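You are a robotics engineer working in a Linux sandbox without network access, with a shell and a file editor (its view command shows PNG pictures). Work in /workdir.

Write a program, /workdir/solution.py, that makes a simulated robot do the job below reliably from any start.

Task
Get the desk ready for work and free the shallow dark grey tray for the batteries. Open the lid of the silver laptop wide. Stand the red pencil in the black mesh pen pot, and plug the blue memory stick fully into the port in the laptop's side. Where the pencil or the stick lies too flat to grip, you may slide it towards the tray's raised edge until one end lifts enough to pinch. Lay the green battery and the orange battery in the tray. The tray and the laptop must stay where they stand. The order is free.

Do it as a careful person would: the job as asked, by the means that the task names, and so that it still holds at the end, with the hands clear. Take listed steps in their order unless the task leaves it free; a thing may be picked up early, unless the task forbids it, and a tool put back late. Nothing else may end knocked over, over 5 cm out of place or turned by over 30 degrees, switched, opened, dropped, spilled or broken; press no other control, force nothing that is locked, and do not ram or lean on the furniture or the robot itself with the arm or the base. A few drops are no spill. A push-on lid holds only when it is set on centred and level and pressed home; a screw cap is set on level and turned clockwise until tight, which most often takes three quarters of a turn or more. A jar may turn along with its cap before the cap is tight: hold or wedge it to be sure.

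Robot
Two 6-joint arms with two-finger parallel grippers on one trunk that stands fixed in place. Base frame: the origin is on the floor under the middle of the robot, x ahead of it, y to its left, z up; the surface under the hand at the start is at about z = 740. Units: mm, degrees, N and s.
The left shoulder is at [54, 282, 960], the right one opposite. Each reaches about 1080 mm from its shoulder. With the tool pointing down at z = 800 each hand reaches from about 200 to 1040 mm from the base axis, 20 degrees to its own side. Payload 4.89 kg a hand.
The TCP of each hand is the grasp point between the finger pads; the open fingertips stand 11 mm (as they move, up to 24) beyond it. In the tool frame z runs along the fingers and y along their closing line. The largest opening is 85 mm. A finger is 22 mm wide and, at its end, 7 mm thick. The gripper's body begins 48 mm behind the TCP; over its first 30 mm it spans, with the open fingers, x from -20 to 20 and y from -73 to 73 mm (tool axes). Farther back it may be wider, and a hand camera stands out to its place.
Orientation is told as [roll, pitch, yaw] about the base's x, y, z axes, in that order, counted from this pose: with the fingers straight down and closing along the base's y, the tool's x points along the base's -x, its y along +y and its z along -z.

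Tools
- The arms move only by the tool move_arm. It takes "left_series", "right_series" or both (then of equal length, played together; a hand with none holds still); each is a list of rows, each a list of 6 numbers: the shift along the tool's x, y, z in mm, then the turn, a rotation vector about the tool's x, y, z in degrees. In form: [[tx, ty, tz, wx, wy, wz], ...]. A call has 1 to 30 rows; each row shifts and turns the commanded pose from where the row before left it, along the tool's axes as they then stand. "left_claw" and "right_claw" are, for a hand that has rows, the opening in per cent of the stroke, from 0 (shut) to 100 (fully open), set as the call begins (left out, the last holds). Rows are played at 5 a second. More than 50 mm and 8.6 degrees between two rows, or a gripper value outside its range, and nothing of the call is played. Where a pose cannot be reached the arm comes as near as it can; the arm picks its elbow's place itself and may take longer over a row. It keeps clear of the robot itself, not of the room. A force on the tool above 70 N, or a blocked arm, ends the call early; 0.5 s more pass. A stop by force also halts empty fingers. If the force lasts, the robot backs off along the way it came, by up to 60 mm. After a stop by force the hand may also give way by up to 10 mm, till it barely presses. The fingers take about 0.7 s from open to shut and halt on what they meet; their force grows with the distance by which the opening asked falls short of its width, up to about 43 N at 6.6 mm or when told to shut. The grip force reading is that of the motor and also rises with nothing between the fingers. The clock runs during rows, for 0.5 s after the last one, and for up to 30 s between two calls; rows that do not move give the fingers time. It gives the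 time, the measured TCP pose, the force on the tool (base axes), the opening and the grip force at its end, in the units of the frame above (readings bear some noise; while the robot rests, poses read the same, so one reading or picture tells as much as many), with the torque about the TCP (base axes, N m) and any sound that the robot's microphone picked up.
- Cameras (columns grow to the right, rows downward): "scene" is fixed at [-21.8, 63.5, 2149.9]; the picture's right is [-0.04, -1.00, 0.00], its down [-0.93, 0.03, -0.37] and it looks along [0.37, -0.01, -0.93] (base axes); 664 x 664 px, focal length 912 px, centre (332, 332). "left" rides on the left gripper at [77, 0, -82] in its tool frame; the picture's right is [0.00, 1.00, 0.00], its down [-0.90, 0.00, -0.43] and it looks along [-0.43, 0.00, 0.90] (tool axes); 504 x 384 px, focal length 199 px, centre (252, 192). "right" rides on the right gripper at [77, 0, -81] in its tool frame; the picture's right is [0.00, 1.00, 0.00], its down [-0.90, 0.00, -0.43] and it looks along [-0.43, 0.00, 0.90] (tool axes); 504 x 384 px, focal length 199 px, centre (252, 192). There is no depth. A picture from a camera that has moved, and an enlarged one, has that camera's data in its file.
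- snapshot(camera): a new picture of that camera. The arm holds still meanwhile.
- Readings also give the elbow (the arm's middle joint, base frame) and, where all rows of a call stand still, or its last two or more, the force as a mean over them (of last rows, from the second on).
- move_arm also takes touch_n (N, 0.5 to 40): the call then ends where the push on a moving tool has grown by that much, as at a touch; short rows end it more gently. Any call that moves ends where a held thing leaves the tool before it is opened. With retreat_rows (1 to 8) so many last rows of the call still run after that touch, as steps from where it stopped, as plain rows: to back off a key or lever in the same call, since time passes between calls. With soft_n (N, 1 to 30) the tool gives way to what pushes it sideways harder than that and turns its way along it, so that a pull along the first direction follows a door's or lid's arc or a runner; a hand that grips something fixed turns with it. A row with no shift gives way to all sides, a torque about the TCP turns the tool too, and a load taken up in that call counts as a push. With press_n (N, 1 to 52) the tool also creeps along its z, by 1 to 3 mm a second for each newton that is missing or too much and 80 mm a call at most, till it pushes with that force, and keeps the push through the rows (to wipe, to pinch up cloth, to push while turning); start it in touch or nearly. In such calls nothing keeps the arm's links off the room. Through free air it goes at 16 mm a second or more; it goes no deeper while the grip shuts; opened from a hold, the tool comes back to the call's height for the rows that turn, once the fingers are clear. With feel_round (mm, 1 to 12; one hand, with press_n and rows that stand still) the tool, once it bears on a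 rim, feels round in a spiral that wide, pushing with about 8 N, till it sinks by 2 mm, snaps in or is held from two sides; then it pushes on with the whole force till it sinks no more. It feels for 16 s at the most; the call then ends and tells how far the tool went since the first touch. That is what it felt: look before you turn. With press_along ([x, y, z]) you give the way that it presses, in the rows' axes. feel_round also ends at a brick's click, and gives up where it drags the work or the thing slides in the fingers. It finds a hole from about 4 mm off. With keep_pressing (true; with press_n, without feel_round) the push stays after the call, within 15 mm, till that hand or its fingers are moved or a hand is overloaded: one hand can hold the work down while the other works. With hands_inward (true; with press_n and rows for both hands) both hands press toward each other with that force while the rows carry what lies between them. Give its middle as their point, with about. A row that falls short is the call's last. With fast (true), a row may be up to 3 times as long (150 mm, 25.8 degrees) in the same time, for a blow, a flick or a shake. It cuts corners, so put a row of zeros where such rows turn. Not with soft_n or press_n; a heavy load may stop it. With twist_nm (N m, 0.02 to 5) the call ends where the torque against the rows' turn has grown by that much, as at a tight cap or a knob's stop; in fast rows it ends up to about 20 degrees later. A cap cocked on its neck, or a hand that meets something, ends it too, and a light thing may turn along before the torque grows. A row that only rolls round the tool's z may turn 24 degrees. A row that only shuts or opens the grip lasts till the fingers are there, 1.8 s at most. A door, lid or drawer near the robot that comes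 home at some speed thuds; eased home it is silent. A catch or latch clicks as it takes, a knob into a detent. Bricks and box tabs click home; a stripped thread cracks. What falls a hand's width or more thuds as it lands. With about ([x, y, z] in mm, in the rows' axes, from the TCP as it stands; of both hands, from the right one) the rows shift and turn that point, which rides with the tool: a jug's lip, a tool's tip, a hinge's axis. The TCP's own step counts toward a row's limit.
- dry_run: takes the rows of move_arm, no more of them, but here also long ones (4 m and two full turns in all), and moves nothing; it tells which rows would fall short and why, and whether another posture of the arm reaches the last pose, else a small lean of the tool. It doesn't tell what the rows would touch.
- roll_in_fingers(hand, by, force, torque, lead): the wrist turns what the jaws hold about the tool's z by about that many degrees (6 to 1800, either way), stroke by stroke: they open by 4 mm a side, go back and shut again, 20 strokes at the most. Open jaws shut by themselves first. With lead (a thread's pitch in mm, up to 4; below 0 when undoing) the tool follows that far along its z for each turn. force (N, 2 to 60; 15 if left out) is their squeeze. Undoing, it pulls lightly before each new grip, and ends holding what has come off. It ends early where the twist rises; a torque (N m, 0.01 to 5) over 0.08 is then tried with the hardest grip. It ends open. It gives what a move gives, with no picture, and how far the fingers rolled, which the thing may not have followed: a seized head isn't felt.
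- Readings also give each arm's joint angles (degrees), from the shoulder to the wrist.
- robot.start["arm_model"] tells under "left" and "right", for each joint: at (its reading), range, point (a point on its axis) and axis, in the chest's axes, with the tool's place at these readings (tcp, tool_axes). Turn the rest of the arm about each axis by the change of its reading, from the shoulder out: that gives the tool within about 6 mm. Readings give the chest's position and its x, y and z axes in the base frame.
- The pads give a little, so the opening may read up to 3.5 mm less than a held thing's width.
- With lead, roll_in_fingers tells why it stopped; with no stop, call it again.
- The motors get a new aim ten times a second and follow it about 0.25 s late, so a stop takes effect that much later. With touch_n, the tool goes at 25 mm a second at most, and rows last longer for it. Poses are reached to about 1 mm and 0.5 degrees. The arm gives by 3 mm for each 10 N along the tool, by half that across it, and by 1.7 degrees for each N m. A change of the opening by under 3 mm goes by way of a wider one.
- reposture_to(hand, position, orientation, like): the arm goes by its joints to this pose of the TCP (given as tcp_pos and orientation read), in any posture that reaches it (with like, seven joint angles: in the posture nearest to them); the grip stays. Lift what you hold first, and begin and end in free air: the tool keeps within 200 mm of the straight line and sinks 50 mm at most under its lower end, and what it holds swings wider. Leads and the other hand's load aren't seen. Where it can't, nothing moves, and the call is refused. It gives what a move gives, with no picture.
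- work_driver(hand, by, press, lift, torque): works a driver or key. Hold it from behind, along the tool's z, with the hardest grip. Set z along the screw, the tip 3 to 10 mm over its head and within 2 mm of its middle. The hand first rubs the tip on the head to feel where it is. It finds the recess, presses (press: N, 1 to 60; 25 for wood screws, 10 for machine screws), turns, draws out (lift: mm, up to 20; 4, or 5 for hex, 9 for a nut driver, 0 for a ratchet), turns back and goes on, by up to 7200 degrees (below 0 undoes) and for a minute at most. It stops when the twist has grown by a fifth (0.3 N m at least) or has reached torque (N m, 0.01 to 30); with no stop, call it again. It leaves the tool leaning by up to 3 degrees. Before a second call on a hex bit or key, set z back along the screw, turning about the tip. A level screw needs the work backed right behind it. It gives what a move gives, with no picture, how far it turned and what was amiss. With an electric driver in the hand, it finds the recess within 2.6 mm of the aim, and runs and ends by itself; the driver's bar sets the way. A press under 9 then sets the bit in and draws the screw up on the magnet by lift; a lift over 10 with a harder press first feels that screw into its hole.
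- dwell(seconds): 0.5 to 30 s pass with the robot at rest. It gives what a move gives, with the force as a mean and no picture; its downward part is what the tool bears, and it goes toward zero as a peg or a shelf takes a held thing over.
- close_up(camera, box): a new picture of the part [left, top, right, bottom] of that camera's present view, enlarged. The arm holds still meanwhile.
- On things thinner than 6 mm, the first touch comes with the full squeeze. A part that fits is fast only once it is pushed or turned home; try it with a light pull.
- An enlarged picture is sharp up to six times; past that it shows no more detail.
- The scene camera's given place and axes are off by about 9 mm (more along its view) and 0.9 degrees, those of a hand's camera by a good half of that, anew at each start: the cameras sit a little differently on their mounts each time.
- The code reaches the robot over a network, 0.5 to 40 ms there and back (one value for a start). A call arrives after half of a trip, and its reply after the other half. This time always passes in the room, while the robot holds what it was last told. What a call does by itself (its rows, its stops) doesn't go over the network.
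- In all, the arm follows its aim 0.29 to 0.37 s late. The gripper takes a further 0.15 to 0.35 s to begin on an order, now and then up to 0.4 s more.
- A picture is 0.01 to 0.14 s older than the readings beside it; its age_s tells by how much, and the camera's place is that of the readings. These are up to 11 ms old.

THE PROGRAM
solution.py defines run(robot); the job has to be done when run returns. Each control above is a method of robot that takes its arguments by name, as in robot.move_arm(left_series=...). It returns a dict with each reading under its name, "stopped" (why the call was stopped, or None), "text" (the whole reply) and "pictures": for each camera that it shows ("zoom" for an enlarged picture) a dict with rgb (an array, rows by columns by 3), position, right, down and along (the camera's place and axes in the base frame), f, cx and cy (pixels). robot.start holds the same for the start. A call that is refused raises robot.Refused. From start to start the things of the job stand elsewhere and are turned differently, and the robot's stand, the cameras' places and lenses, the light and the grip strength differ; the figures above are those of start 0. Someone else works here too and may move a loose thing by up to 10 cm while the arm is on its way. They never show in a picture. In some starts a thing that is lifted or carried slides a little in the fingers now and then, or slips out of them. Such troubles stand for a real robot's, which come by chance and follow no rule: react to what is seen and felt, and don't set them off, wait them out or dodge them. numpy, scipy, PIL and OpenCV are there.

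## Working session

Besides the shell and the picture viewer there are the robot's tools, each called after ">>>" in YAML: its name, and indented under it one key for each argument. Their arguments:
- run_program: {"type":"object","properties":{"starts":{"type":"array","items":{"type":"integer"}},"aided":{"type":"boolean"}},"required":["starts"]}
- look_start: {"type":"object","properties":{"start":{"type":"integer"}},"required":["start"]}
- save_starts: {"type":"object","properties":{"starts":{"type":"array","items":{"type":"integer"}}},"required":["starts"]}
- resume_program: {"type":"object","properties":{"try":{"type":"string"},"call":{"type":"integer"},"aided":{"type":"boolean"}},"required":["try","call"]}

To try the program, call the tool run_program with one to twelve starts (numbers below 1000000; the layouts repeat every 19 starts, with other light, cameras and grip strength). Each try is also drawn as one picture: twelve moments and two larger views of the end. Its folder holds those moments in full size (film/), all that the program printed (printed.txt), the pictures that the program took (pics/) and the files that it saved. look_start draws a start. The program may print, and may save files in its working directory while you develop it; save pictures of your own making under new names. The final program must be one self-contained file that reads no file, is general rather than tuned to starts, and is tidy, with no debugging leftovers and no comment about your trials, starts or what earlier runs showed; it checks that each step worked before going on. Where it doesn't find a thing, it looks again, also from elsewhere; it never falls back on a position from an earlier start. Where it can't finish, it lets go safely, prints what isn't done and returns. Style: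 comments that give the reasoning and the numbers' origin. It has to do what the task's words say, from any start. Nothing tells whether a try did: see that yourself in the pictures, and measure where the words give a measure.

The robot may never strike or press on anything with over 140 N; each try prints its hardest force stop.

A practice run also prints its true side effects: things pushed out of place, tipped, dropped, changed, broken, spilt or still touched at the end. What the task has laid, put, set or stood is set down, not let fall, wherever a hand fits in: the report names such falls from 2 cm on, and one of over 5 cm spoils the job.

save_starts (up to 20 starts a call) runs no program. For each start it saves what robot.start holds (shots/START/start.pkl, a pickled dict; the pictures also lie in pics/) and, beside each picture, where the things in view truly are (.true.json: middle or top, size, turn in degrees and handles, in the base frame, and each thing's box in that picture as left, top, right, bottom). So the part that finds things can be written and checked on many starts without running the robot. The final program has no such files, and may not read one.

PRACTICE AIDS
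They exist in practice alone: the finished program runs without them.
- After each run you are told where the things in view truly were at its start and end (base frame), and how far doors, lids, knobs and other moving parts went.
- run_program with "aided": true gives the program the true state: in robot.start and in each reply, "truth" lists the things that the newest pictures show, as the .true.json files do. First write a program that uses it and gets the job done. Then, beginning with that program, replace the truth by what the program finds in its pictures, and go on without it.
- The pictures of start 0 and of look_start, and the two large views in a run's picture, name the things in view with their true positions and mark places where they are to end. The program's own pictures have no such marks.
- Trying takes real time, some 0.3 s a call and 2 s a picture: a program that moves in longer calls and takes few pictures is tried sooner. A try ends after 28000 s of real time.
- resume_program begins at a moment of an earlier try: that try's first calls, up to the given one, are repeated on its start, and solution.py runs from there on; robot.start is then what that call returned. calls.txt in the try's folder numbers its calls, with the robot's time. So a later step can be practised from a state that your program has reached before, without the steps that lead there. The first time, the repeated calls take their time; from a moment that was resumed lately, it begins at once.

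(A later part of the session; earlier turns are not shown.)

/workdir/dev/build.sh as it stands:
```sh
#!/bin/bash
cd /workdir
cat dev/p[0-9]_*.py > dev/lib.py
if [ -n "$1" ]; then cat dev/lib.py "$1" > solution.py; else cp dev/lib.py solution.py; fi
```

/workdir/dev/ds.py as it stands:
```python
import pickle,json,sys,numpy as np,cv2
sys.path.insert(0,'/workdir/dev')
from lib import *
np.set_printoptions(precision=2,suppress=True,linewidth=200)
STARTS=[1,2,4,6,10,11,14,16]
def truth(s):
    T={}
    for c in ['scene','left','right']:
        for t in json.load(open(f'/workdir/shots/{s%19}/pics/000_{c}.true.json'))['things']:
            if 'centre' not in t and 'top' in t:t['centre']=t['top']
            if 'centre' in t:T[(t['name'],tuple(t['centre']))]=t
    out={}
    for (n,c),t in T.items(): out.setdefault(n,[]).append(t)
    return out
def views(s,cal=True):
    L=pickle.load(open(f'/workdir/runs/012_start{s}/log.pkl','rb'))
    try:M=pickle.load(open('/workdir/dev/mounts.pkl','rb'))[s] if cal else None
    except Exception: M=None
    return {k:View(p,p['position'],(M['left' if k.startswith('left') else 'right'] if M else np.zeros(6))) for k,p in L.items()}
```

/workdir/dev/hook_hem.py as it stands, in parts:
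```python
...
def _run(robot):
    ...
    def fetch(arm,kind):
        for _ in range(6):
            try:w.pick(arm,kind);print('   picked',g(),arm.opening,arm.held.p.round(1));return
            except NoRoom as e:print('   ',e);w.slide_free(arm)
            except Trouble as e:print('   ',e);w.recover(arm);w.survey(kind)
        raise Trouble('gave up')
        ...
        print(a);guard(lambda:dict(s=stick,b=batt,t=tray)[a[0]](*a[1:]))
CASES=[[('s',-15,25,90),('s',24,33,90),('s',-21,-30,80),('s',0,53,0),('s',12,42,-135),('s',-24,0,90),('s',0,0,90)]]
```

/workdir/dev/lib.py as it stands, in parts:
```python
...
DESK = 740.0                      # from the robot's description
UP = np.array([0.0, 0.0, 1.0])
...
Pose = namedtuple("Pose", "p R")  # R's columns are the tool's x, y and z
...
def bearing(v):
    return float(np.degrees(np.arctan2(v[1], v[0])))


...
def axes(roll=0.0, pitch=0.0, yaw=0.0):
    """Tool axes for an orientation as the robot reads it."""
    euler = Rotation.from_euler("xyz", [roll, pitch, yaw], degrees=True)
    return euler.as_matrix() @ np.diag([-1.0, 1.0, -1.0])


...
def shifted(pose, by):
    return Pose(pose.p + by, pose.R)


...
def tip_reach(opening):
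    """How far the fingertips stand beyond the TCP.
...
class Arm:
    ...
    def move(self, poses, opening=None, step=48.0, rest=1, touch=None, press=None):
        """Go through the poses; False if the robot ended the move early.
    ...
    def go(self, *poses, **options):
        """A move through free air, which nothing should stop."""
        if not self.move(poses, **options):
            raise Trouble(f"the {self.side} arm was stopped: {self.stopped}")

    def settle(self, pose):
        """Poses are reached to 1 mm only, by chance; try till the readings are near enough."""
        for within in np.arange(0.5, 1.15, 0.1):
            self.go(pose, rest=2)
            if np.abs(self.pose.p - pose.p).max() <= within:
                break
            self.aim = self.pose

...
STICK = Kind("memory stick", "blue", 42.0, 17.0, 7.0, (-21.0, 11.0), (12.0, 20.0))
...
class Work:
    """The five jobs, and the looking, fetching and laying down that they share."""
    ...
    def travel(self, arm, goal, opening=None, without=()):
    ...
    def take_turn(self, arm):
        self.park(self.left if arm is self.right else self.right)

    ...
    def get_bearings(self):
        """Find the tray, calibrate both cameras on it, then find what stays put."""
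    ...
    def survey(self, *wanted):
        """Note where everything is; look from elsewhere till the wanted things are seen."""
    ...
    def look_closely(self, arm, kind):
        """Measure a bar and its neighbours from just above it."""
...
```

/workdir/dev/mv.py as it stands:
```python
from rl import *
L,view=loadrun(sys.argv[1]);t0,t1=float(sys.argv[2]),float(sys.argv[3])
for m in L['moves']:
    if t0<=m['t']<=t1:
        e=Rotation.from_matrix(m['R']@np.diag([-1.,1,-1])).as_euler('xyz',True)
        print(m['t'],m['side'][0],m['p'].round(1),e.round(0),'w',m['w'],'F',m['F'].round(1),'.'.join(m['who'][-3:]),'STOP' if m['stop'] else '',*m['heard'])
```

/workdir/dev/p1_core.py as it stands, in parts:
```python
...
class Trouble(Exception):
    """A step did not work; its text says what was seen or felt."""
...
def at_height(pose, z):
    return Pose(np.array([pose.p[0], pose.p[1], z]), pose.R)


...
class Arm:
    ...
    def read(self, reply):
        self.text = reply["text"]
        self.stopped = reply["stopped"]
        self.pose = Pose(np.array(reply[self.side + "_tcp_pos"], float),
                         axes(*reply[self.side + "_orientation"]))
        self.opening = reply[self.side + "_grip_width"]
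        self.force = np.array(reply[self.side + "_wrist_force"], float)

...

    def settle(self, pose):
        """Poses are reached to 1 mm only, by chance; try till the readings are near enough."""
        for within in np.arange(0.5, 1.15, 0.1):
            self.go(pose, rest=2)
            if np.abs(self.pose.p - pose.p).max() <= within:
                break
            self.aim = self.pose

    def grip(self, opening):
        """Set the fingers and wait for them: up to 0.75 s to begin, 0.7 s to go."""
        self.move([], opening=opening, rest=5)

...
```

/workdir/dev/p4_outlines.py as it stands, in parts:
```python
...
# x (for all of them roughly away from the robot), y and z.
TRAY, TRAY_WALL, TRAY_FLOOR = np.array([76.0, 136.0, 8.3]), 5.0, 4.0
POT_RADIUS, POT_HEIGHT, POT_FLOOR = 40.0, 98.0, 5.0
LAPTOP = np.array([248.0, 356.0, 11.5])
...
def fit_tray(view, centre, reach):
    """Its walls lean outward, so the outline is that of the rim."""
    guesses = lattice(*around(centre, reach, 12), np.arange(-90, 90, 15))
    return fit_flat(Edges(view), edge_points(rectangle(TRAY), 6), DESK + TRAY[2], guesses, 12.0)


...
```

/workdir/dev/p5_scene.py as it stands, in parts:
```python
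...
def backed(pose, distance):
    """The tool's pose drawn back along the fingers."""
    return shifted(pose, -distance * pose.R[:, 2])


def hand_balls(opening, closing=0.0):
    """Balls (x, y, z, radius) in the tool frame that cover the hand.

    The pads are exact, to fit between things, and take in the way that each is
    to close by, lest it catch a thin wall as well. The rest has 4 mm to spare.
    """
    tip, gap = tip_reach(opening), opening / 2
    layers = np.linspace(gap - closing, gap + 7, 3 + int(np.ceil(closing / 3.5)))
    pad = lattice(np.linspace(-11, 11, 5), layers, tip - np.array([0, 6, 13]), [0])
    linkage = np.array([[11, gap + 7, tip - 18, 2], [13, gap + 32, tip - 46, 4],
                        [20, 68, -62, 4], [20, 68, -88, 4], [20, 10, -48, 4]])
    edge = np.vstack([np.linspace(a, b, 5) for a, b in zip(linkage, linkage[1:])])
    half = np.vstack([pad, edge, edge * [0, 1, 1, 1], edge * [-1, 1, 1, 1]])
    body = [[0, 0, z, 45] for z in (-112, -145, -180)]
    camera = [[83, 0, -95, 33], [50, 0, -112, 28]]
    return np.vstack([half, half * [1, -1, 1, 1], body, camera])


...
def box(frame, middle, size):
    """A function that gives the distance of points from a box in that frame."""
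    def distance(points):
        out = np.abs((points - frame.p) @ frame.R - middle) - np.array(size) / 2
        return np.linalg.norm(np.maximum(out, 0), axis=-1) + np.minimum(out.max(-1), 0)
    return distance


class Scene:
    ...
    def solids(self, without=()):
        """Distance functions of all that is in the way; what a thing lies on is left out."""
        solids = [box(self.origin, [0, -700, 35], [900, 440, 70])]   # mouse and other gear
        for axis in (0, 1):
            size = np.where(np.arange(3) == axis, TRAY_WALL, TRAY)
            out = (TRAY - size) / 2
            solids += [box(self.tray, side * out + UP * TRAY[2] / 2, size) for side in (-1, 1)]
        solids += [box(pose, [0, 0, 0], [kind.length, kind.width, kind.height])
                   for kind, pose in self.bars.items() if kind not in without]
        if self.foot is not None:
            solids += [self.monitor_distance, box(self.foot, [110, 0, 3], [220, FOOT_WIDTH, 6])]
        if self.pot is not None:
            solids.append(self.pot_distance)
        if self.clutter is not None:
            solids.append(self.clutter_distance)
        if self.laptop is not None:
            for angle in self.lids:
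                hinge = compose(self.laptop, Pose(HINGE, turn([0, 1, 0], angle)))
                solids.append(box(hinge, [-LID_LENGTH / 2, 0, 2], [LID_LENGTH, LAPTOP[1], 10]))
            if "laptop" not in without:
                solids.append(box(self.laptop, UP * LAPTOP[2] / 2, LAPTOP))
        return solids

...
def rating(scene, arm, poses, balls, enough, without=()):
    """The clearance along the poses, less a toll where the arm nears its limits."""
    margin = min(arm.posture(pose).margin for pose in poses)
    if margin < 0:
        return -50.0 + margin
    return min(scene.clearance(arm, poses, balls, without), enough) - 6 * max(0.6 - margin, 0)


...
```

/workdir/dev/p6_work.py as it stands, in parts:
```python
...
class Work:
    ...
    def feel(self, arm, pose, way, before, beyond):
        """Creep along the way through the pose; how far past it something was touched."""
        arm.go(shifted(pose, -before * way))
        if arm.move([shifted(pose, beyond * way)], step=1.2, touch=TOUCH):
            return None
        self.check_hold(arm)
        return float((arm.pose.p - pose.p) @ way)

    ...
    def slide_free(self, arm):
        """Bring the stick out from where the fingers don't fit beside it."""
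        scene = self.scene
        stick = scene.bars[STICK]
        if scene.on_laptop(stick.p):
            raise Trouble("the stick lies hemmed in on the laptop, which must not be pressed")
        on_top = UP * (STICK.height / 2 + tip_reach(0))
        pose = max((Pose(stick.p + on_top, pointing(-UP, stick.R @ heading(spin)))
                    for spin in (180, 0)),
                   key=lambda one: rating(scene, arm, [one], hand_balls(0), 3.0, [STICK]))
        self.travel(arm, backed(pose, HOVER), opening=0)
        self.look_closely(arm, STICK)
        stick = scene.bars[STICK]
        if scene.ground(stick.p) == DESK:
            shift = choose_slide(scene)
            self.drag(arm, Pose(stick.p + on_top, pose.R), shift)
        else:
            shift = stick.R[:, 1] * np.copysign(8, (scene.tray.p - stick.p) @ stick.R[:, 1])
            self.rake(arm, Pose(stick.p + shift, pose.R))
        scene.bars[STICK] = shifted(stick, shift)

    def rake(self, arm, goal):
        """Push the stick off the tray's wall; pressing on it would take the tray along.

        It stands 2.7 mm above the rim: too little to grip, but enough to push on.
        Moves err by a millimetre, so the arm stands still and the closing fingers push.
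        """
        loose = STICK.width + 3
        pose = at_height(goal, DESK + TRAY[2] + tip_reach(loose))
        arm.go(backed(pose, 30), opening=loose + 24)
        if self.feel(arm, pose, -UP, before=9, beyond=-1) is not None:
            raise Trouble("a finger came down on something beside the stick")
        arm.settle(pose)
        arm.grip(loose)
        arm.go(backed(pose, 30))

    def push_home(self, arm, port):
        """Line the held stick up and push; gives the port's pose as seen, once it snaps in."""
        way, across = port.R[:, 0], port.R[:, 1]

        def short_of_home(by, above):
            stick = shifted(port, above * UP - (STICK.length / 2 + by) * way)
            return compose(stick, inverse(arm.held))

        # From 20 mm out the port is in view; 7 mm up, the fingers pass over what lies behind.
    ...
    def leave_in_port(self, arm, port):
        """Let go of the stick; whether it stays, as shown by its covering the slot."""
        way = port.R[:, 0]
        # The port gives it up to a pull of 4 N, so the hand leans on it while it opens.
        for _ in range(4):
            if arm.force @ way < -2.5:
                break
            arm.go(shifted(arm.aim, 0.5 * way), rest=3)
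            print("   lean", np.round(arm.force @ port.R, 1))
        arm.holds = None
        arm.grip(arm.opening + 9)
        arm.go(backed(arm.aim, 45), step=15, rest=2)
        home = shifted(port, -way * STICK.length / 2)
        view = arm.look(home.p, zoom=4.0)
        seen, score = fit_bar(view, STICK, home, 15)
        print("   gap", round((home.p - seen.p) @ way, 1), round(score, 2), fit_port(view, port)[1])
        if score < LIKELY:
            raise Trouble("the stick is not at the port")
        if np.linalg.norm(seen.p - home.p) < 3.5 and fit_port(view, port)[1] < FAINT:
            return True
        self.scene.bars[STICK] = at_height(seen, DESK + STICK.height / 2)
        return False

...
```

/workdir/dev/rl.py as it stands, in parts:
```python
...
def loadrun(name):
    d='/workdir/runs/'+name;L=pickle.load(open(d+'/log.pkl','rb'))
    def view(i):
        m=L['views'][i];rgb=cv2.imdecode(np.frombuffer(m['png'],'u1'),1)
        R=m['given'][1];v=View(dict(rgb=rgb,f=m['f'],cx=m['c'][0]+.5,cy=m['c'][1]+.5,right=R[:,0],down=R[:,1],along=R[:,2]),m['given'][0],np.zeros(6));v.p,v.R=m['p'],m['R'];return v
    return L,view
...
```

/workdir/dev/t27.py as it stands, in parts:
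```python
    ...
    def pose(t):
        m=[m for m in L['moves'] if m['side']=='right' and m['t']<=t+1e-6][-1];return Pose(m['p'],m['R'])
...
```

>>> run_program:
  starts: [7,12]
  aided: true

```text
start 7: the program ran to its end; ended at 953 s after 475 calls; force stops 0; side effects: cell tray was pushed out of place; stick is still touched; picture: runs/027_start7/film.png
truly, at the start (base frame, mm): laptop lid middle [490.0, 255.0, 805.0], turned to 24.4 degrees (shut 0.0, open 130.0); pencil middle [516.0, -174.0, 744.0], turned 180.0 degrees; pen pot middle [592.0, -308.0, 789.0], turned 18.0 degrees; memory stick middle [440.0, -121.0, 747.0], turned 90.0 degrees; laptop middle [478.0, 254.0, 746.0], turned 8.0 degrees; rechargeable battery middle [335.0, -366.0, 747.0], turned 34.0 degrees; battery tray top [440.0, -100.0, 744.0], turned -90.0 degrees; rechargeable battery middle [416.0, -293.0, 747.0], turned 82.0 degrees; curved monitor middle [765.0, -121.0, 1043.0], turned to 0.0 degrees (shut -3.0, open 14.0); interface output knob middle [775.0, 162.0, 791.0], turned to 170.0 degrees (shut 0.0, open 270.0); interface line knob middle [733.0, 166.0, 760.0], turned to 100.0 degrees (shut 0.0, open 270.0); interface gain knob middle [721.0, 210.0, 760.0], turned to 0.0 degrees (shut 0.0, open 270.0); laptop trackpad middle [412.0, 250.0, 751.0], slid to -0.0 (shut 0.0, open 1.0); audio interface middle [782.0, 200.0, 762.0], turned -76.0 degrees
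truly, at the end (base frame, mm): laptop lid middle [490.0, 255.0, 805.0], turned to 24.4 degrees (shut 0.0, open 130.0); pencil middle [536.0, -226.0, 744.0], turned -141.0 degrees; pen pot middle [592.0, -308.0, 789.0], turned 18.0 degrees; memory stick middle [487.0, -163.0, 773.0], turned -37.0 degrees; laptop middle [478.0, 254.0, 746.0], turned 8.0 degrees; rechargeable battery middle [335.0, -366.0, 747.0], turned 34.0 degrees; battery tray top [488.0, -161.0, 744.0], turned -89.0 degrees; rechargeable battery middle [416.0, -293.0, 747.0], turned 82.0 degrees; battery tray middle [488.0, -161.0, 744.0], turned -89.0 degrees; monitor stand middle [783.0, -118.0, 925.0], turned -89.0 degrees; curved monitor middle [765.0, -121.0, 1043.0], turned to 0.0 degrees (shut -3.0, open 14.0); interface line knob middle [733.0, 166.0, 760.0], turned to 100.0 degrees (shut 0.0, open 270.0); laptop trackpad middle [412.0, 250.0, 751.0], slid to -0.0 (shut 0.0, open 1.0); left mouse button middle [479.0, -602.0, 768.0], slid to -0.0 (shut 0.0, open 1.0); interface output knob middle [775.0, 162.0, 791.0], turned to 170.0 degrees (shut 0.0, open 270.0); interface gain knob middle [721.0, 210.0, 760.0], turned to 0.0 degrees (shut 0.0, open 270.0)
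truly, parts that move: laptop lid turns from 0 (shut) to 130 (open) degrees: 24.4 at the start, 24.4 to 24.4 on the way, 24.4 at the end; curved monitor turns from -3 (shut) to 14 (open) degrees: 0 at the start, 0 to 0 on the way, 0 at the end; interface output knob turns from 0 (shut) to 270 (open) degrees: 170 at the start, 170 to 170 on the way, 170 at the end; interface line knob turns from 0 (shut) to 270 (open) degrees: 100 at the start, 100 to 100 on the way, 100 at the end; interface gain knob turns from 0 (shut) to 270 (open) degrees: 0 at the start, 0 to 0 on the way, 0 at the end; laptop trackpad slides from 0 (shut) to 1 (open) mm: -0 at the start, -0 to -0 on the way, -0 at the end; left mouse button slides from 0 (shut) to 1 (open) mm: -0 at the start, -0 to -0 on the way, -0 at the end; right mouse button slides from 0 (shut) to 1 (open) mm: -0 at the start, -0 to -0 on the way, -0 at the end
25.0, 7.0], -29.0), ('recharg', [-105.0, -266.0, 7.0], 34.0), ('battery', [0.0, -0.0, 4.0], -90.0), ('recharg', [-24.0, -193.0, 7.0], 82.0)]
    no room to grip the memory stick
   picked w17.0/25.0 tilt 0 16.9 [-6.   0.  21.8]
('s', 24, 33, 90)
   planted [('memory ', [24.0, 34.0, 7.0], -155.0), ('recharg', [-105.0, -266.0, 7.0], 34.0), ('battery', [0.0, 1.0, 4.0], -90.0), ('recharg', [-24.0, -193.0, 7.0], 82.0)]
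    no room to grip the memory stick
    no room to grip the memory stick
    no room to grip the memory stick
   picked w17.0/25.0 tilt 0 16.8 [-6.   0.  21.2]
('s', -21, -30, 80)
   planted [('memory ', [-32.0, -30.0, 7.0], 25.0), ('recharg', [-105.0, -266.0, 7.0], 34.0), ('battery', [-11.0, 1.0, 4.0], -89.0), ('recharg', [-24.0, -193.0, 7.0], 82.0)]
    no room to grip the memory stick
    no room to grip the memory stick
    no room to grip the memory stick
   picked w17.0/25.0 tilt 15 17.3 [ 4.6  0.  25.7]
('s', 0, 53, 0)
   planted [('memory ', [2.0, 53.0, 7.0], -87.0), ('recharg', [-105.0, -266.0, 7.0], 34.0), ('battery', [3.0, -1.0, 4.0], -89.0), ('recharg', [-24.0, -193.0, 7.0], 82.0)]
    no room to grip the memory stick
    no room to grip the memory stick
    no room to grip the memory stick
    no room to grip the memory stick
    no room to grip the memory stick
    no room to grip the memory stick
Trying to test: gave up.
('s', 12, 42, -135)
    no room to grip the memory stick
    no room to grip the memory stick
    no room to grip the memory stick
    no room to grip the memory stick
    no room to grip the memory stick
    no room to grip the memory stick
Trying to test: gave up.
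('s', -24, 0, 90)
   picked w17.0/25.0 tilt 0 16.7 [-6.   0.  21.2]
   planted [('memory ', [-15.0, -63.0, 7.0], 2.0), ('recharg', [-105.0, -266.0, 7.0], 34.0), ('battery', [8.0, -62.0, 4.0], -89.0), ('recharg', [-24.0, -193.0, 7.0], 82.0)]
    no room to grip the memory stick
    no room to grip the memory stick
    no room to grip the memory stick
    no room to grip the memory stick
    no room to grip the memory stick
    no room to grip the memory stick
Trying to test: gave up.
('s', 0, 0, 90)
    no room to grip the memory stick
    no room to grip the memory stick
   picked w17.0/25.0 tilt 0 16.8 [-6.   0.  20.9]
   planted [('memory ', [49.0, -62.0, 7.0], 128.0), ('recharg', [-105.0, -266.0, 7.0], 34.0), ('battery', [48.0, -61.0, 4.0], -89.0), ('recharg', [-24.0, -193.0, 7.0], 82.0)]
   picked w17.0/29.0 tilt 0 17.0 [-6.   0.  21.8]
time 953.3

start 12: the program ran to its end; ended at 1006 s after 495 calls; force stops 0; side effects: cell tray was pushed out of place; picture: runs/027_start12/film.png
truly, at the start (base frame, mm): laptop lid middle [490.0, 305.0, 805.0], turned to 24.4 degrees (shut 0.0, open 130.0); pencil middle [490.0, 38.0, 744.0], turned 139.0 degrees; pen pot middle [578.0, -129.0, 789.0], turned 33.0 degrees; memory stick middle [440.0, -71.0, 747.0], turned 90.0 degrees; laptop middle [478.0, 304.0, 746.0], turned 8.0 degrees; rechargeable battery middle [493.0, -333.0, 747.0], turned 84.0 degrees; battery tray top [440.0, -50.0, 744.0], turned -90.0 degrees; rechargeable battery middle [327.0, -168.0, 747.0], turned -102.0 degrees; curved monitor middle [765.0, -70.0, 1043.0], turned to 0.0 degrees (shut -3.0, open 14.0); monitor stand middle [783.0, -68.0, 925.0], turned -89.0 degrees; battery tray middle [440.0, -50.0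, 744.0], turned -90.0 degrees
truly, at the end (base frame, mm): laptop lid middle [490.0, 305.0, 805.0], turned to 24.4 degrees (shut 0.0, open 130.0); pencil middle [490.0, 38.0, 744.0], turned 139.0 degrees; pen pot middle [578.0, -129.0, 789.0], turned 33.0 degrees; memory stick middle [378.0, -159.0, 747.0], turned -82.0 degrees; laptop middle [478.0, 304.0, 746.0], turned 8.0 degrees; rechargeable battery middle [493.0, -333.0, 747.0], turned 84.0 degrees; battery tray top [383.0, -214.0, 744.0], turned -86.0 degrees; rechargeable battery middle [319.0, -203.0, 747.0], turned 56.0 degrees; battery tray middle [383.0, -214.0, 744.0], turned -86.0 degrees; left mouse button middle [479.0, -552.0, 768.0], slid to -0.0 (shut 0.0, open 1.0); computer mouse middle [452.0, -566.0, 760.0], turned -89.0 degrees; right mouse button middle [480.0, -582.0, 767.0], slid to -0.0 (shut 0.0, open 1.0)
truly, parts that move: laptop lid turns from 0 (shut) to 130 (open) degrees: 24.4 at the start, 24.4 to 24.4 on the way, 24.4 at the end; curved monitor turns from -3 (shut) to 14 (open) degrees: 0 at the start, 0 to 0 on the way, 0 at the end; laptop trackpad slides from 0 (shut) to 1 (open) mm: -0 at the start, -0 to -0 on the way, -0 at the end; interface line knob turns from 0 (shut) to 270 (open) degrees: 100 at the start, 100 to 100 on the way, 100 at the end; interface gain knob turns from 0 (shut) to 270 (open) degrees: 0 at the start, 0 to 0 on the way, 0 at the end; interface output knob turns from 0 (shut) to 270 (open) degrees: 170 at the start, 170 to 170 on the way, 170 at the end; left mouse button slides from 0 (shut) to 1 (open) mm: -0 at the start, -0 to -0 on the way, -0 at the end; right mouse button slides from 0 (shut) to 1 (open) mm: -0 at the start, -0 to -0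 on the way, -0 at the end
('s', -15, 25, 90)
   picked w17.0/29.0 tilt 0 16.7 [-6.   0.  21.8]
   planted [('memory ', [-14.0, 25.0, 7.0], -27.0), ('recharg', [54.0, -283.0, 7.0], 84.0), ('battery', [1.0, -0.0, 4.0], -90.0), ('recharg', [-112.0, -118.0, 7.0], -102.0)]
    no room to grip the memory stick
   picked w17.0/25.0 tilt 0 17.0 [-6.  0. 21.]
('s', 24, 33, 90)
   planted [('memory ', [28.0, 33.0, 7.0], -156.0), ('recharg', [54.0, -283.0, 7.0], 84.0), ('battery', [4.0, -1.0, 4.0], -90.0), ('recharg', [-112.0, -118.0, 7.0], -102.0)]
    no room to grip the memory stick
    no room to grip the memory stick
    no room to grip the memory stick
    no room to grip the memory stick
    no room to grip the memory stick
    no room to grip the memory stick
Trying to test: gave up.
('s', -21, -30, 80)
    no room to grip the memory stick
    no room to grip the memory stick
    no room to grip the memory stick
    no room to grip the memory stick
    no room to grip the memory stick
    no room to grip the memory stick
Trying to test: gave up.
('s', 0, 53, 0)
   picked w17.0/25.0 tilt 0 16.9 [-6.   0.  21.2]
   planted [('memory ', [-72.0, 51.0, 7.0], -86.0), ('recharg', [54.0, -283.0, 7.0], 84.0), ('battery', [-69.0, -1.0, 4.0], -87.0), ('recharg', [-112.0, -118.0, 7.0], -102.0)]
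    no room to grip the memory stick
    no room to grip the memory stick
    no room to grip the memory stick
    no room to grip the memory stick
    no room to grip the memory stick
    no room to grip the memory stick
Trying to test: gave up.
('s', 12, 42, -135)
    no room to grip the memory stick
    no room to grip the memory stick
    no room to grip the memory stick
    no room to grip the memory stick
    no room to grip the memory stick
    no room to grip the memory stick
Trying to test: gave up.
('s', -24, 0, 90)
    no room to grip the memory stick
    no room to grip the memory stick
    no room to grip the memory stick
    no room to grip the memory stick
    no room to grip the memory stick
    no room to grip the memory stick
Trying to test: gave up.
('s', 0, 0, 90)
    no room to grip the memory stick
    no room to grip the memory stick
    no room to grip the memory stick
    no room to grip the memory stick
    no room to grip the memory stick
    no room to grip the memory stick
Trying to test: gave up.
time 1006.1
```

```bash
cd /workdir/dev && python mv.py 027_start12 255 330 | grep -v travel | head -30; python - <<'E'
from rl import *
L,view=loadrun('021_start18')
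for m in L['moves']:
    if 'slide_free' in m['who']:print(m['t'],m['p'],m['F'])
for d in sorted(glob.glob('/workdir/runs/0[12]*')):
    try:L,view=loadrun(d.split('/')[-1]);log=L['log']
    except Exception:continue
    if d.split('/')[-1][:3] in('026','027'):continue
    tray=None;seen=[]
    for e in log:
        if e['f']=='fit_tray' and 'survey' in e['who'] and e['res'][1]>.7 and tray is None:tray=e['res'][0][0]
        if e['f']=='fit_bar' and e['args'][0][0][:3]=='mem' and tray is not None and e['res'][1]>.7 and 'look_closely' in e['who']:
            q=e['res'][0][0]-tray
            if abs(q[0])<38 and abs(q[1])<68 and np.hypot(q[0],q[1]+20)>8:seen.append((q[:2].round().tolist(),round(bearing(e['res'][0][1][:,0]))))
    if seen:print(d[-12:],seen[0])
E
cp hook.py hook_prof.py && cat >> hook_prof.py <<'E'

def _run(robot):
    w=Work(robot);w.get_bearings();S=w.scene;arm=w.left
    w.survey(STICK);w.take_turn(arm)
    def at(x,y,z):return Pose(S.tray.p+[x,y,z+tip_reach(0)],axes(yaw=90))
    def tell(tag):
        tr=robot.snapshot(camera='left')['truth'];tr=tr['things'] if isinstance(tr,dict) else tr
        o={t['name'][:7]:np.array(t.get('top',t.get('centre')))-S.origin.p for t in tr if t['name']=='memory stick' or (t['name']=='battery tray' and 'top' in t)}
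        print('  ',tag,{k:v.round(1).tolist() for k,v in o.items()});return o
    w.travel(arm,at(0,0,130),opening=0);w.look_closely(arm,STICK)
    for x in (20,26,28,30,33,38,-33):
        arm.go(at(x,45,25));arm.settle(at(x,45,14));arm.move([at(x,45,-2)],step=1.0,touch=1.5)
        print('finger outer face at',round(abs(arm.pose.p[0]-S.tray.p[0])+7,1),'tip z',round(arm.pose.p[2]-tip_reach(0)-DESK,1),arm.force);arm.go(at(x,45,25))
    for press,dx in ((1.,12),(1.,-12),(1.5,12),(2.,-12),(3.,12),(5.,-12)):
        arm.go(at(0,0,130));o=tell('before');q=o['memory ']
        arm.go(at(q[0],q[1],25));arm.settle(at(q[0],q[1],15));arm.move([at(q[0],q[1],8)],step=1.0,touch=1.5);z=arm.pose.p[2]
        arm.move([],rest=5,press=press);f0=arm.force
        arm.move([shifted(arm.aim,[dx,0,0])],step=1.5,press=press,rest=3);print('press',press,'dx',dx,'z',round(z-tip_reach(0)-DESK,1),f0,arm.force)
        arm.go(shifted(arm.aim,UP*30))
    arm.go(at(0,0,130));tell('end')
E
./build.sh dev/hook_prof.py
```

```text
262.0 l [446.7 -15.6 803.8] [ 0.  0. 90.] w 43.6 F [-0.5  0.4  0. ] slide_free.rake.go 
263.1 l [446.5 -16.2 782.8] [ 0.  0. 90.] w 43.6 F [-0.1 -0.7 -0.1] rake.feel.go 
265.1 l [446.4 -16.3 774.2] [ 0.  0. 90.] w 43.6 F [ 0.1 -0.4  0.2] slide_free.rake.feel 
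266.4 l [446.4 -16.3 772.9] [ 0.  0. 90.] w 43.6 F [-0.6  0.7  1.1] rake.settle.go 
267.7 l [446.6 -16.4 771.8] [ 0. -0. 90.] w 43.6 F [-0.2 -0.5 -0.1] rake.settle.go 
269.0 l [445.  -16.6 772.1] [ 0. -0. 90.] w 43.6 F [0.8 0.6 0. ] rake.settle.go 
270.3 l [445.  -16.6 772. ] [ 0. -0. 90.] w 43.6 F [-0.2 -0.1  0.3] rake.settle.go 
272.4 l [445.2 -16.7 772.7] [ 0. -0. 90.] w 20.2 F [0.7 0.7 1.2] slide_free.rake.grip 
273.5 l [444.3 -17.1 802.4] [ 0. -0. 90.] w 19.5 F [-0.1  0.1  0.1] slide_free.rake.go 
280.6 l [437.1 -16.5 803.2] [ 0.  0. 90.] w 43.4 F [-0.3  0.2  1.1] slide_free.rake.go 
281.7 l [438.4 -17.3 781.7] [ 0. -0. 90.] w 43.4 F [0.6 0.6 0.3] rake.feel.go 
283.8 l [438.  -17.9 774. ] [ 0.  0. 90.] w 43.4 F [-0.7  0.5  0.6] slide_free.rake.feel 
285.1 l [437.3 -17.2 772.8] [ 0.  0. 90.] w 43.4 F [ 0.2  0.3 -0.1] rake.settle.go 
286.4 l [438.  -16.6 771.8] [ 0.  0. 90.] w 43.4 F [ 0.4  0.8 -0.5] rake.settle.go 
288.7 l [438.1 -16.6 772.8] [-0.  0. 91.] w 20.1 F [0.9 0.6 2.8] slide_free.rake.grip 
289.8 l [437.9 -16.4 802.5] [ 0.  0. 91.] w 19.6 F [-0.2 -0.5 -0.1] slide_free.rake.go 
296.8 l [430.3 -14.6 802.8] [-0.  0. 91.] w 44.8 F [-0.1 -0.3  0.6] slide_free.rake.go 
297.9 l [431.4 -16.9 782.1] [-0.  0. 91.] w 44.8 F [-0.1  0.1  0. ] rake.feel.go 
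300.0 l [430.6 -16.2 773.9] [-0.  0. 91.] w 44.8 F [0.5 0.5 0.6] slide_free.rake.feel 
301.3 l [431.4 -16.9 772.9] [-0.  0. 91.] w 44.8 F [-0.5  0.  -0.4] rake.settle.go 
302.6 l [429.8 -15.9 772. ] [ 0. -0. 91.] w 44.8 F [ 1.3 -0.6  0. ] rake.settle.go 
304.7 l [429.9 -16.2 772.9] [ 0. -0. 91.] w 19.6 F [ 0.9 -0.3  2.3] slide_free.rake.grip 
305.8 l [429.3 -15.5 802.1] [ 0. -0. 91.] w 19.6 F [0.4 0.4 0. ] slide_free.rake.go 
312.6 l [422.3 -17.9 802.6] [ 0. -0. 90.] w 44.4 F [ 0.5  0.  -0.2] slide_free.rake.go 
313.7 l [422.6 -17.9 780.7] [ 0. -0. 90.] w 44.4 F [-0.3 -0.1 -0.1] rake.feel.go 
315.8 l [422.5 -15.9 773.2] [ 0. -0. 90.] w 44.4 F [ 0.5  0.6 -0.4] slide_free.rake.feel 
317.1 l [422.5 -15.9 772.2] [ 0. -0. 90.] w 44.4 F [ 0.4  0.1 -0.1] rake.settle.go 
318.4 l [423.9 -17.  772.1] [ 0. -0. 90.] w 44.4 F [ 0.1 -0.4 -0.2] rake.settle.go 
321.1 l [424.  -17.1 772.9] [-0.  0. 90.] w 20.4 F [ 0.8 -0.5  2. ] slide_free.rake.grip 
322.2 l [423.9 -16.4 802. ] [-0.  0. 90.] w 20.4 F [-0.6 -0.1 -0.8] slide_free.rake.go 
285.6 [565.8 459.8 899.1] [0.2 0.9 0.8]
293.0 [564.2 457.  800.1] [0.4 0.2 0.1]
294.1 [565.1 457.7 778.7] [0.  0.6 0.5]
296.4 [565.9 456.9 770.8] [ 0.5 -1.   1.1]
299.6 [536.8 474.7 770.7] [ 0.7 -1.5  4.2]
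300.6 [536.7 475.8 798.6] [-0.3  0.4  0.2]
/025_start15 ([-15.0, 23.0], 93)
```

>>> run_program:
  starts: [12]
  aided: true

```text
start 12: the program ran to its end; ended at 267 s after 148 calls; force stops 0; side effects: none; picture: runs/028_start12/film.png
truly, at the start (base frame, mm): laptop lid middle [490.0, 305.0, 805.0], turned to 24.4 degrees (shut 0.0, open 130.0); pencil middle [490.0, 38.0, 744.0], turned 139.0 degrees; pen pot middle [578.0, -129.0, 789.0], turned 33.0 degrees; memory stick middle [440.0, -71.0, 747.0], turned 90.0 degrees; laptop middle [478.0, 304.0, 746.0], turned 8.0 degrees; rechargeable battery middle [493.0, -333.0, 747.0], turned 84.0 degrees; battery tray top [440.0, -50.0, 744.0], turned -90.0 degrees; rechargeable battery middle [327.0, -168.0, 747.0], turned -102.0 degrees; curved monitor middle [765.0, -70.0, 1043.0], turned to 0.0 degrees (shut -3.0, open 14.0); monitor stand middle [783.0, -68.0, 925.0], turned -89.0 degrees; battery tray middle [440.0, -50.0, 744.0], turned -90.0 degrees
truly, at the end (base frame, mm): laptop lid middle [490.0, 305.0, 805.0], turned to 24.4 degrees (shut 0.0, open 130.0); pencil middle [490.0, 38.0, 744.0], turned 139.0 degrees; pen pot middle [578.0, -129.0, 789.0], turned 33.0 degrees; memory stick middle [440.0, -72.0, 747.0], turned 120.0 degrees; laptop middle [478.0, 304.0, 746.0], turned 8.0 degrees; rechargeable battery middle [493.0, -333.0, 747.0], turned 84.0 degrees; battery tray top [437.0, -52.0, 744.0], turned -90.0 degrees; rechargeable battery middle [327.0, -168.0, 747.0], turned -102.0 degrees; battery tray middle [437.0, -52.0, 744.0], turned -90.0 degrees; curved monitor middle [765.0, -70.0, 1043.0], turned to 0.0 degrees (shut -3.0, open 14.0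); laptop trackpad middle [412.0, 300.0, 751.0], slid to -0.0 (shut 0.0, open 1.0); monitor stand middle [783.0, -68.0, 925.0], turned -89.0 degrees; phantom power switch middle [741.0, 197.0, 754.0], slid to -0.0 (shut 0.0, open 12.0); interface line knob middle [733.0, 216.0, 760.0], turned to 100.0 degrees (shut 0.0, open 270.0); interface output knob middle [775.0, 212.0, 791.0], turned to 170.0 degrees (shut 0.0, open 270.0); interface gain knob middle [721.0, 261.0, 760.0], turned to 0.0 degrees (shut 0.0, open 270.0)
truly, parts that move: laptop lid turns from 0 (shut) to 130 (open) degrees: 24.4 at the start, 24.4 to 24.4 on the way, 24.4 at the end; curved monitor turns from -3 (shut) to 14 (open) degrees: 0 at the start, 0 to 0 on the way, 0 at the end; laptop trackpad slides from 0 (shut) to 1 (open) mm: -0 at the start, -0 to -0 on the way, -0 at the end; interface line knob turns from 0 (shut) to 270 (open) degrees: 100 at the start, 100 to 100 on the way, 100 at the end; interface gain knob turns from 0 (shut) to 270 (open) degrees: 0 at the start, 0 to 0 on the way, 0 at the end; interface output knob turns from 0 (shut) to 270 (open) degrees: 170 at the start, 170 to 170 on the way, 170 at the end; left mouse button slides from 0 (shut) to 1 (open) mm: -0 at the start, -0 to -0 on the way, -0 at the end; right mouse button slides from 0 (shut) to 1 (open) mm: -0 at the start, -0 to -0 on the way, -0 at the end
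finger outer face at 25.6 tip z 4.1 [-0.6  0.4  0.2]
finger outer face at 33.1 tip z 4.2 [0.1 0.2 0.3]
finger outer face at 34.7 tip z 4.2 [ 0.  -0.6  0.3]
finger outer face at 37.3 tip z 9.1 [0.8 0.4 0. ]
finger outer face at 39.4 tip z 9.0 [0.  0.1 0.9]
finger outer face at 45.1 tip z 9.1 [0.8 0.5 1. ]
finger outer face at 40.3 tip z 9.3 [0.5 0.8 0.6]
   before {'memory ': [-0.5, -22.3, 7.0], 'battery': [-0.5, -1.3, 4.0]}
press 1.0 dx 12 z 11.1 [-0.6  0.2  2.8] [ 0.  -0.6  0.2]
   before {'memory ': [10.5, -21.3, 7.0], 'battery': [3.5, -0.3, 4.0]}
press 1.0 dx -12 z 11.3 [-0.3  0.2  0.3] [ 0.2 -0.5 -0.3]
   before {'memory ': [-0.5, -21.3, 7.0], 'battery': [-2.5, -1.3, 4.0]}
press 1.5 dx 12 z 11.2 [-0.2  0.7  2.4] [0.  0.3 0.9]
   before {'memory ': [10.5, -22.3, 7.0], 'battery': [3.5, -1.3, 4.0]}
press 2.0 dx -12 z 11.1 [-0.5 -0.2  2.6] [-0.1  0.3  2.6]
   before {'memory ': [-0.5, -22.3, 7.0], 'battery': [-4.5, -2.3, 4.0]}
press 3.0 dx 12 z 11.1 [-0.7  0.7  2.5] [-1.  -0.4  3.4]
   before {'memory ': [11.5, -23.3, 7.0], 'battery': [7.5, -2.3, 4.0]}
press 5.0 dx -12 z 11.2 [-0.6  0.3  5. ] [0.  0.  3.7]
   end {'memory ': [-0.5, -22.3, 7.0], 'battery': [-3.5, -2.3, 4.0]}
time 266.6
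```

```bash
cd /workdir/dev && python - <<'E'
def rep(a,b):
    global s
    assert s.count(a)==1,(s.count(a),a)
    s=s.replace(a,b)
s=open('p4_outlines.py').read()
rep('''TRAY, TRAY_WALL, TRAY_FLOOR = np.array([76.0, 136.0, 8.3]), 5.0, 4.0
''','''TRAY = np.array([76.0, 136.0, 8.3])
TRAY_FLOOR, TRAY_RIM, TRAY_WALL = 4.0, 9.0, 3.0      # two levels and a thickness, as felt
''')
rep('"""Its walls lean outward, so the outline is that of the rim."""','"""From above, its outline is that of the rounded rim."""')
open('p4_outlines.py','w').write(s)
s=open('p5_scene.py').read()
rep('''            size = np.where(np.arange(3) == axis, TRAY_WALL, TRAY)
            out = (TRAY - size) / 2
            solids += [box(self.tray, side * out + UP * TRAY[2] / 2, size) for side in (-1, 1)]
''','''            whole = np.array([*TRAY[:2], TRAY_RIM])
            wall = np.where(np.arange(3) == axis, TRAY_WALL, whole)
            solids += [box(self.tray, (side * (whole - wall) + UP * whole) / 2, wall)
                       for side in (-1, 1)]
''')
rep('3 + int(np.ceil(closing / 3.5))','4 + int(np.ceil(closing / 2.5))')
open('p5_scene.py','w').write(s)
s=open('p1_core.py').read()
rep('''    def settle(self, pose):
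        """Poses are reached to 1 mm only, by chance; try till the readings are near enough."""
        for within in np.arange(0.5, 1.15, 0.1):
            self.go(pose, rest=2)
            if np.abs(self.pose.p - pose.p).max() <= within:
''','''    def settle(self, pose, within=(0.5, 0.5, 0.5)):
        """Poses are reached to 1 mm only, by chance; try till the readings are near enough."""
        for leniency in np.linspace(1.0, 2.2, 7):
            self.go(pose, rest=2)
            if (np.abs(self.pose.p - pose.p) <= leniency * np.array(within)).all():
''')
open('p1_core.py','w').write(s)
s=open('p6_work.py').read()
rep('''            shift = stick.R[:, 1] * np.copysign(8, (scene.tray.p - stick.p) @ stick.R[:, 1])
            self.rake(arm, Pose(stick.p + shift, pose.R))
''','''            shift = self.push_off_wall(arm, pose.R)
''')
a=s.index('    def rake(');b=s.index('    def push_home')
s=s[:a]+'''    def push_off_wall(self, arm, R):
        """Shift the stick towards the tray's middle; pressing on it would take the tray along.

        It stands 2 mm above the rim: too little to grip, but enough to push on. Moves
        err by more, so the arm stands still and the back of an opening finger pushes.
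        """
        scene, gap, stroke = self.scene, 3.0, 15.0
        stick = scene.bars[STICK]
        inward = stick.R[:, 1] * np.copysign(1, (scene.tray.p - stick.p) @ stick.R[:, 1])
        pose = at_height(Pose(stick.p - (STICK.width / 2 + gap + 7) * inward, R),
                         DESK + TRAY_RIM + 0.7 + tip_reach(12))       # at 12 they are longest
        if rating(scene, arm, [pose], hand_balls(2 * stroke, stroke), 1.0, [STICK]) < 0:
            raise Trouble("the stick can be neither gripped nor pushed free")
        arm.go(backed(pose, 30))
        self.feel(arm, pose, -UP, before=9, beyond=0)
        arm.settle(pose, within=(2.0, 2.0, 0.25))
        arm.grip(2 * stroke)
        arm.go(backed(pose, 30))
        return (stroke - gap) * inward

'''+s[b:]
open('p6_work.py','w').write(s)
s=open('hook_hem.py').read()
s=s.replace("w.slide_free(arm)","w.slide_free(arm);print('     tray',(S.tray.p-S.origin.p)[:2].round(),'stick est',(S.bars[kind].p-S.tray.p)[:2].round())").replace('range(6)','range(4)')
s=s[:s.index("CASES=[[")]+"CASES=[[('s',-19,25,90),('s',26,35,90),('s',-22,-30,80),('s',0,55,0),('s',12,42,-135),('s',-26,0,90),('s',0,0,90)]]\n"
open('hook_hem.py','w').write(s)
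E
./build.sh dev/hook_hem.py; python t10.py | cut -c1-42 | sort -k2 | uniq -c -f1; python rl.py 026_start7 | cut -c1-330 | sed -n '7,11p' | grep -o "memory [^;]*;"
```

```text
      1 11 m al   3 w17/29 t30 c 14 m1.0 -1 | g al
      1 4 m al  -6 w17/29 t 0 c  9 m1.0 -1 | g al 
      8 10 m al  -6 w17/29 t 0 c 14 m1.0 -1 | g al
      9 0 m al  -6 w17/29 t 0 c 14 m1.0 -1 | g al 
memory [ 440.  -121.8  743.5] 93 q0.74;
memory [ 439.5 -119.6  743.5] 90 q0.88;
memory [ 439.4 -119.5  743.5] 91 q0.88;
memory [452.1 -68.1 743.5] 91 q0.64;
memory [453.4 -70.5 743.5] 86 q0.73;
memory [453.  -68.6 743.5] 89 q0.88;
memory [452.7 -68.8 743.5] 89 q0.89;
```

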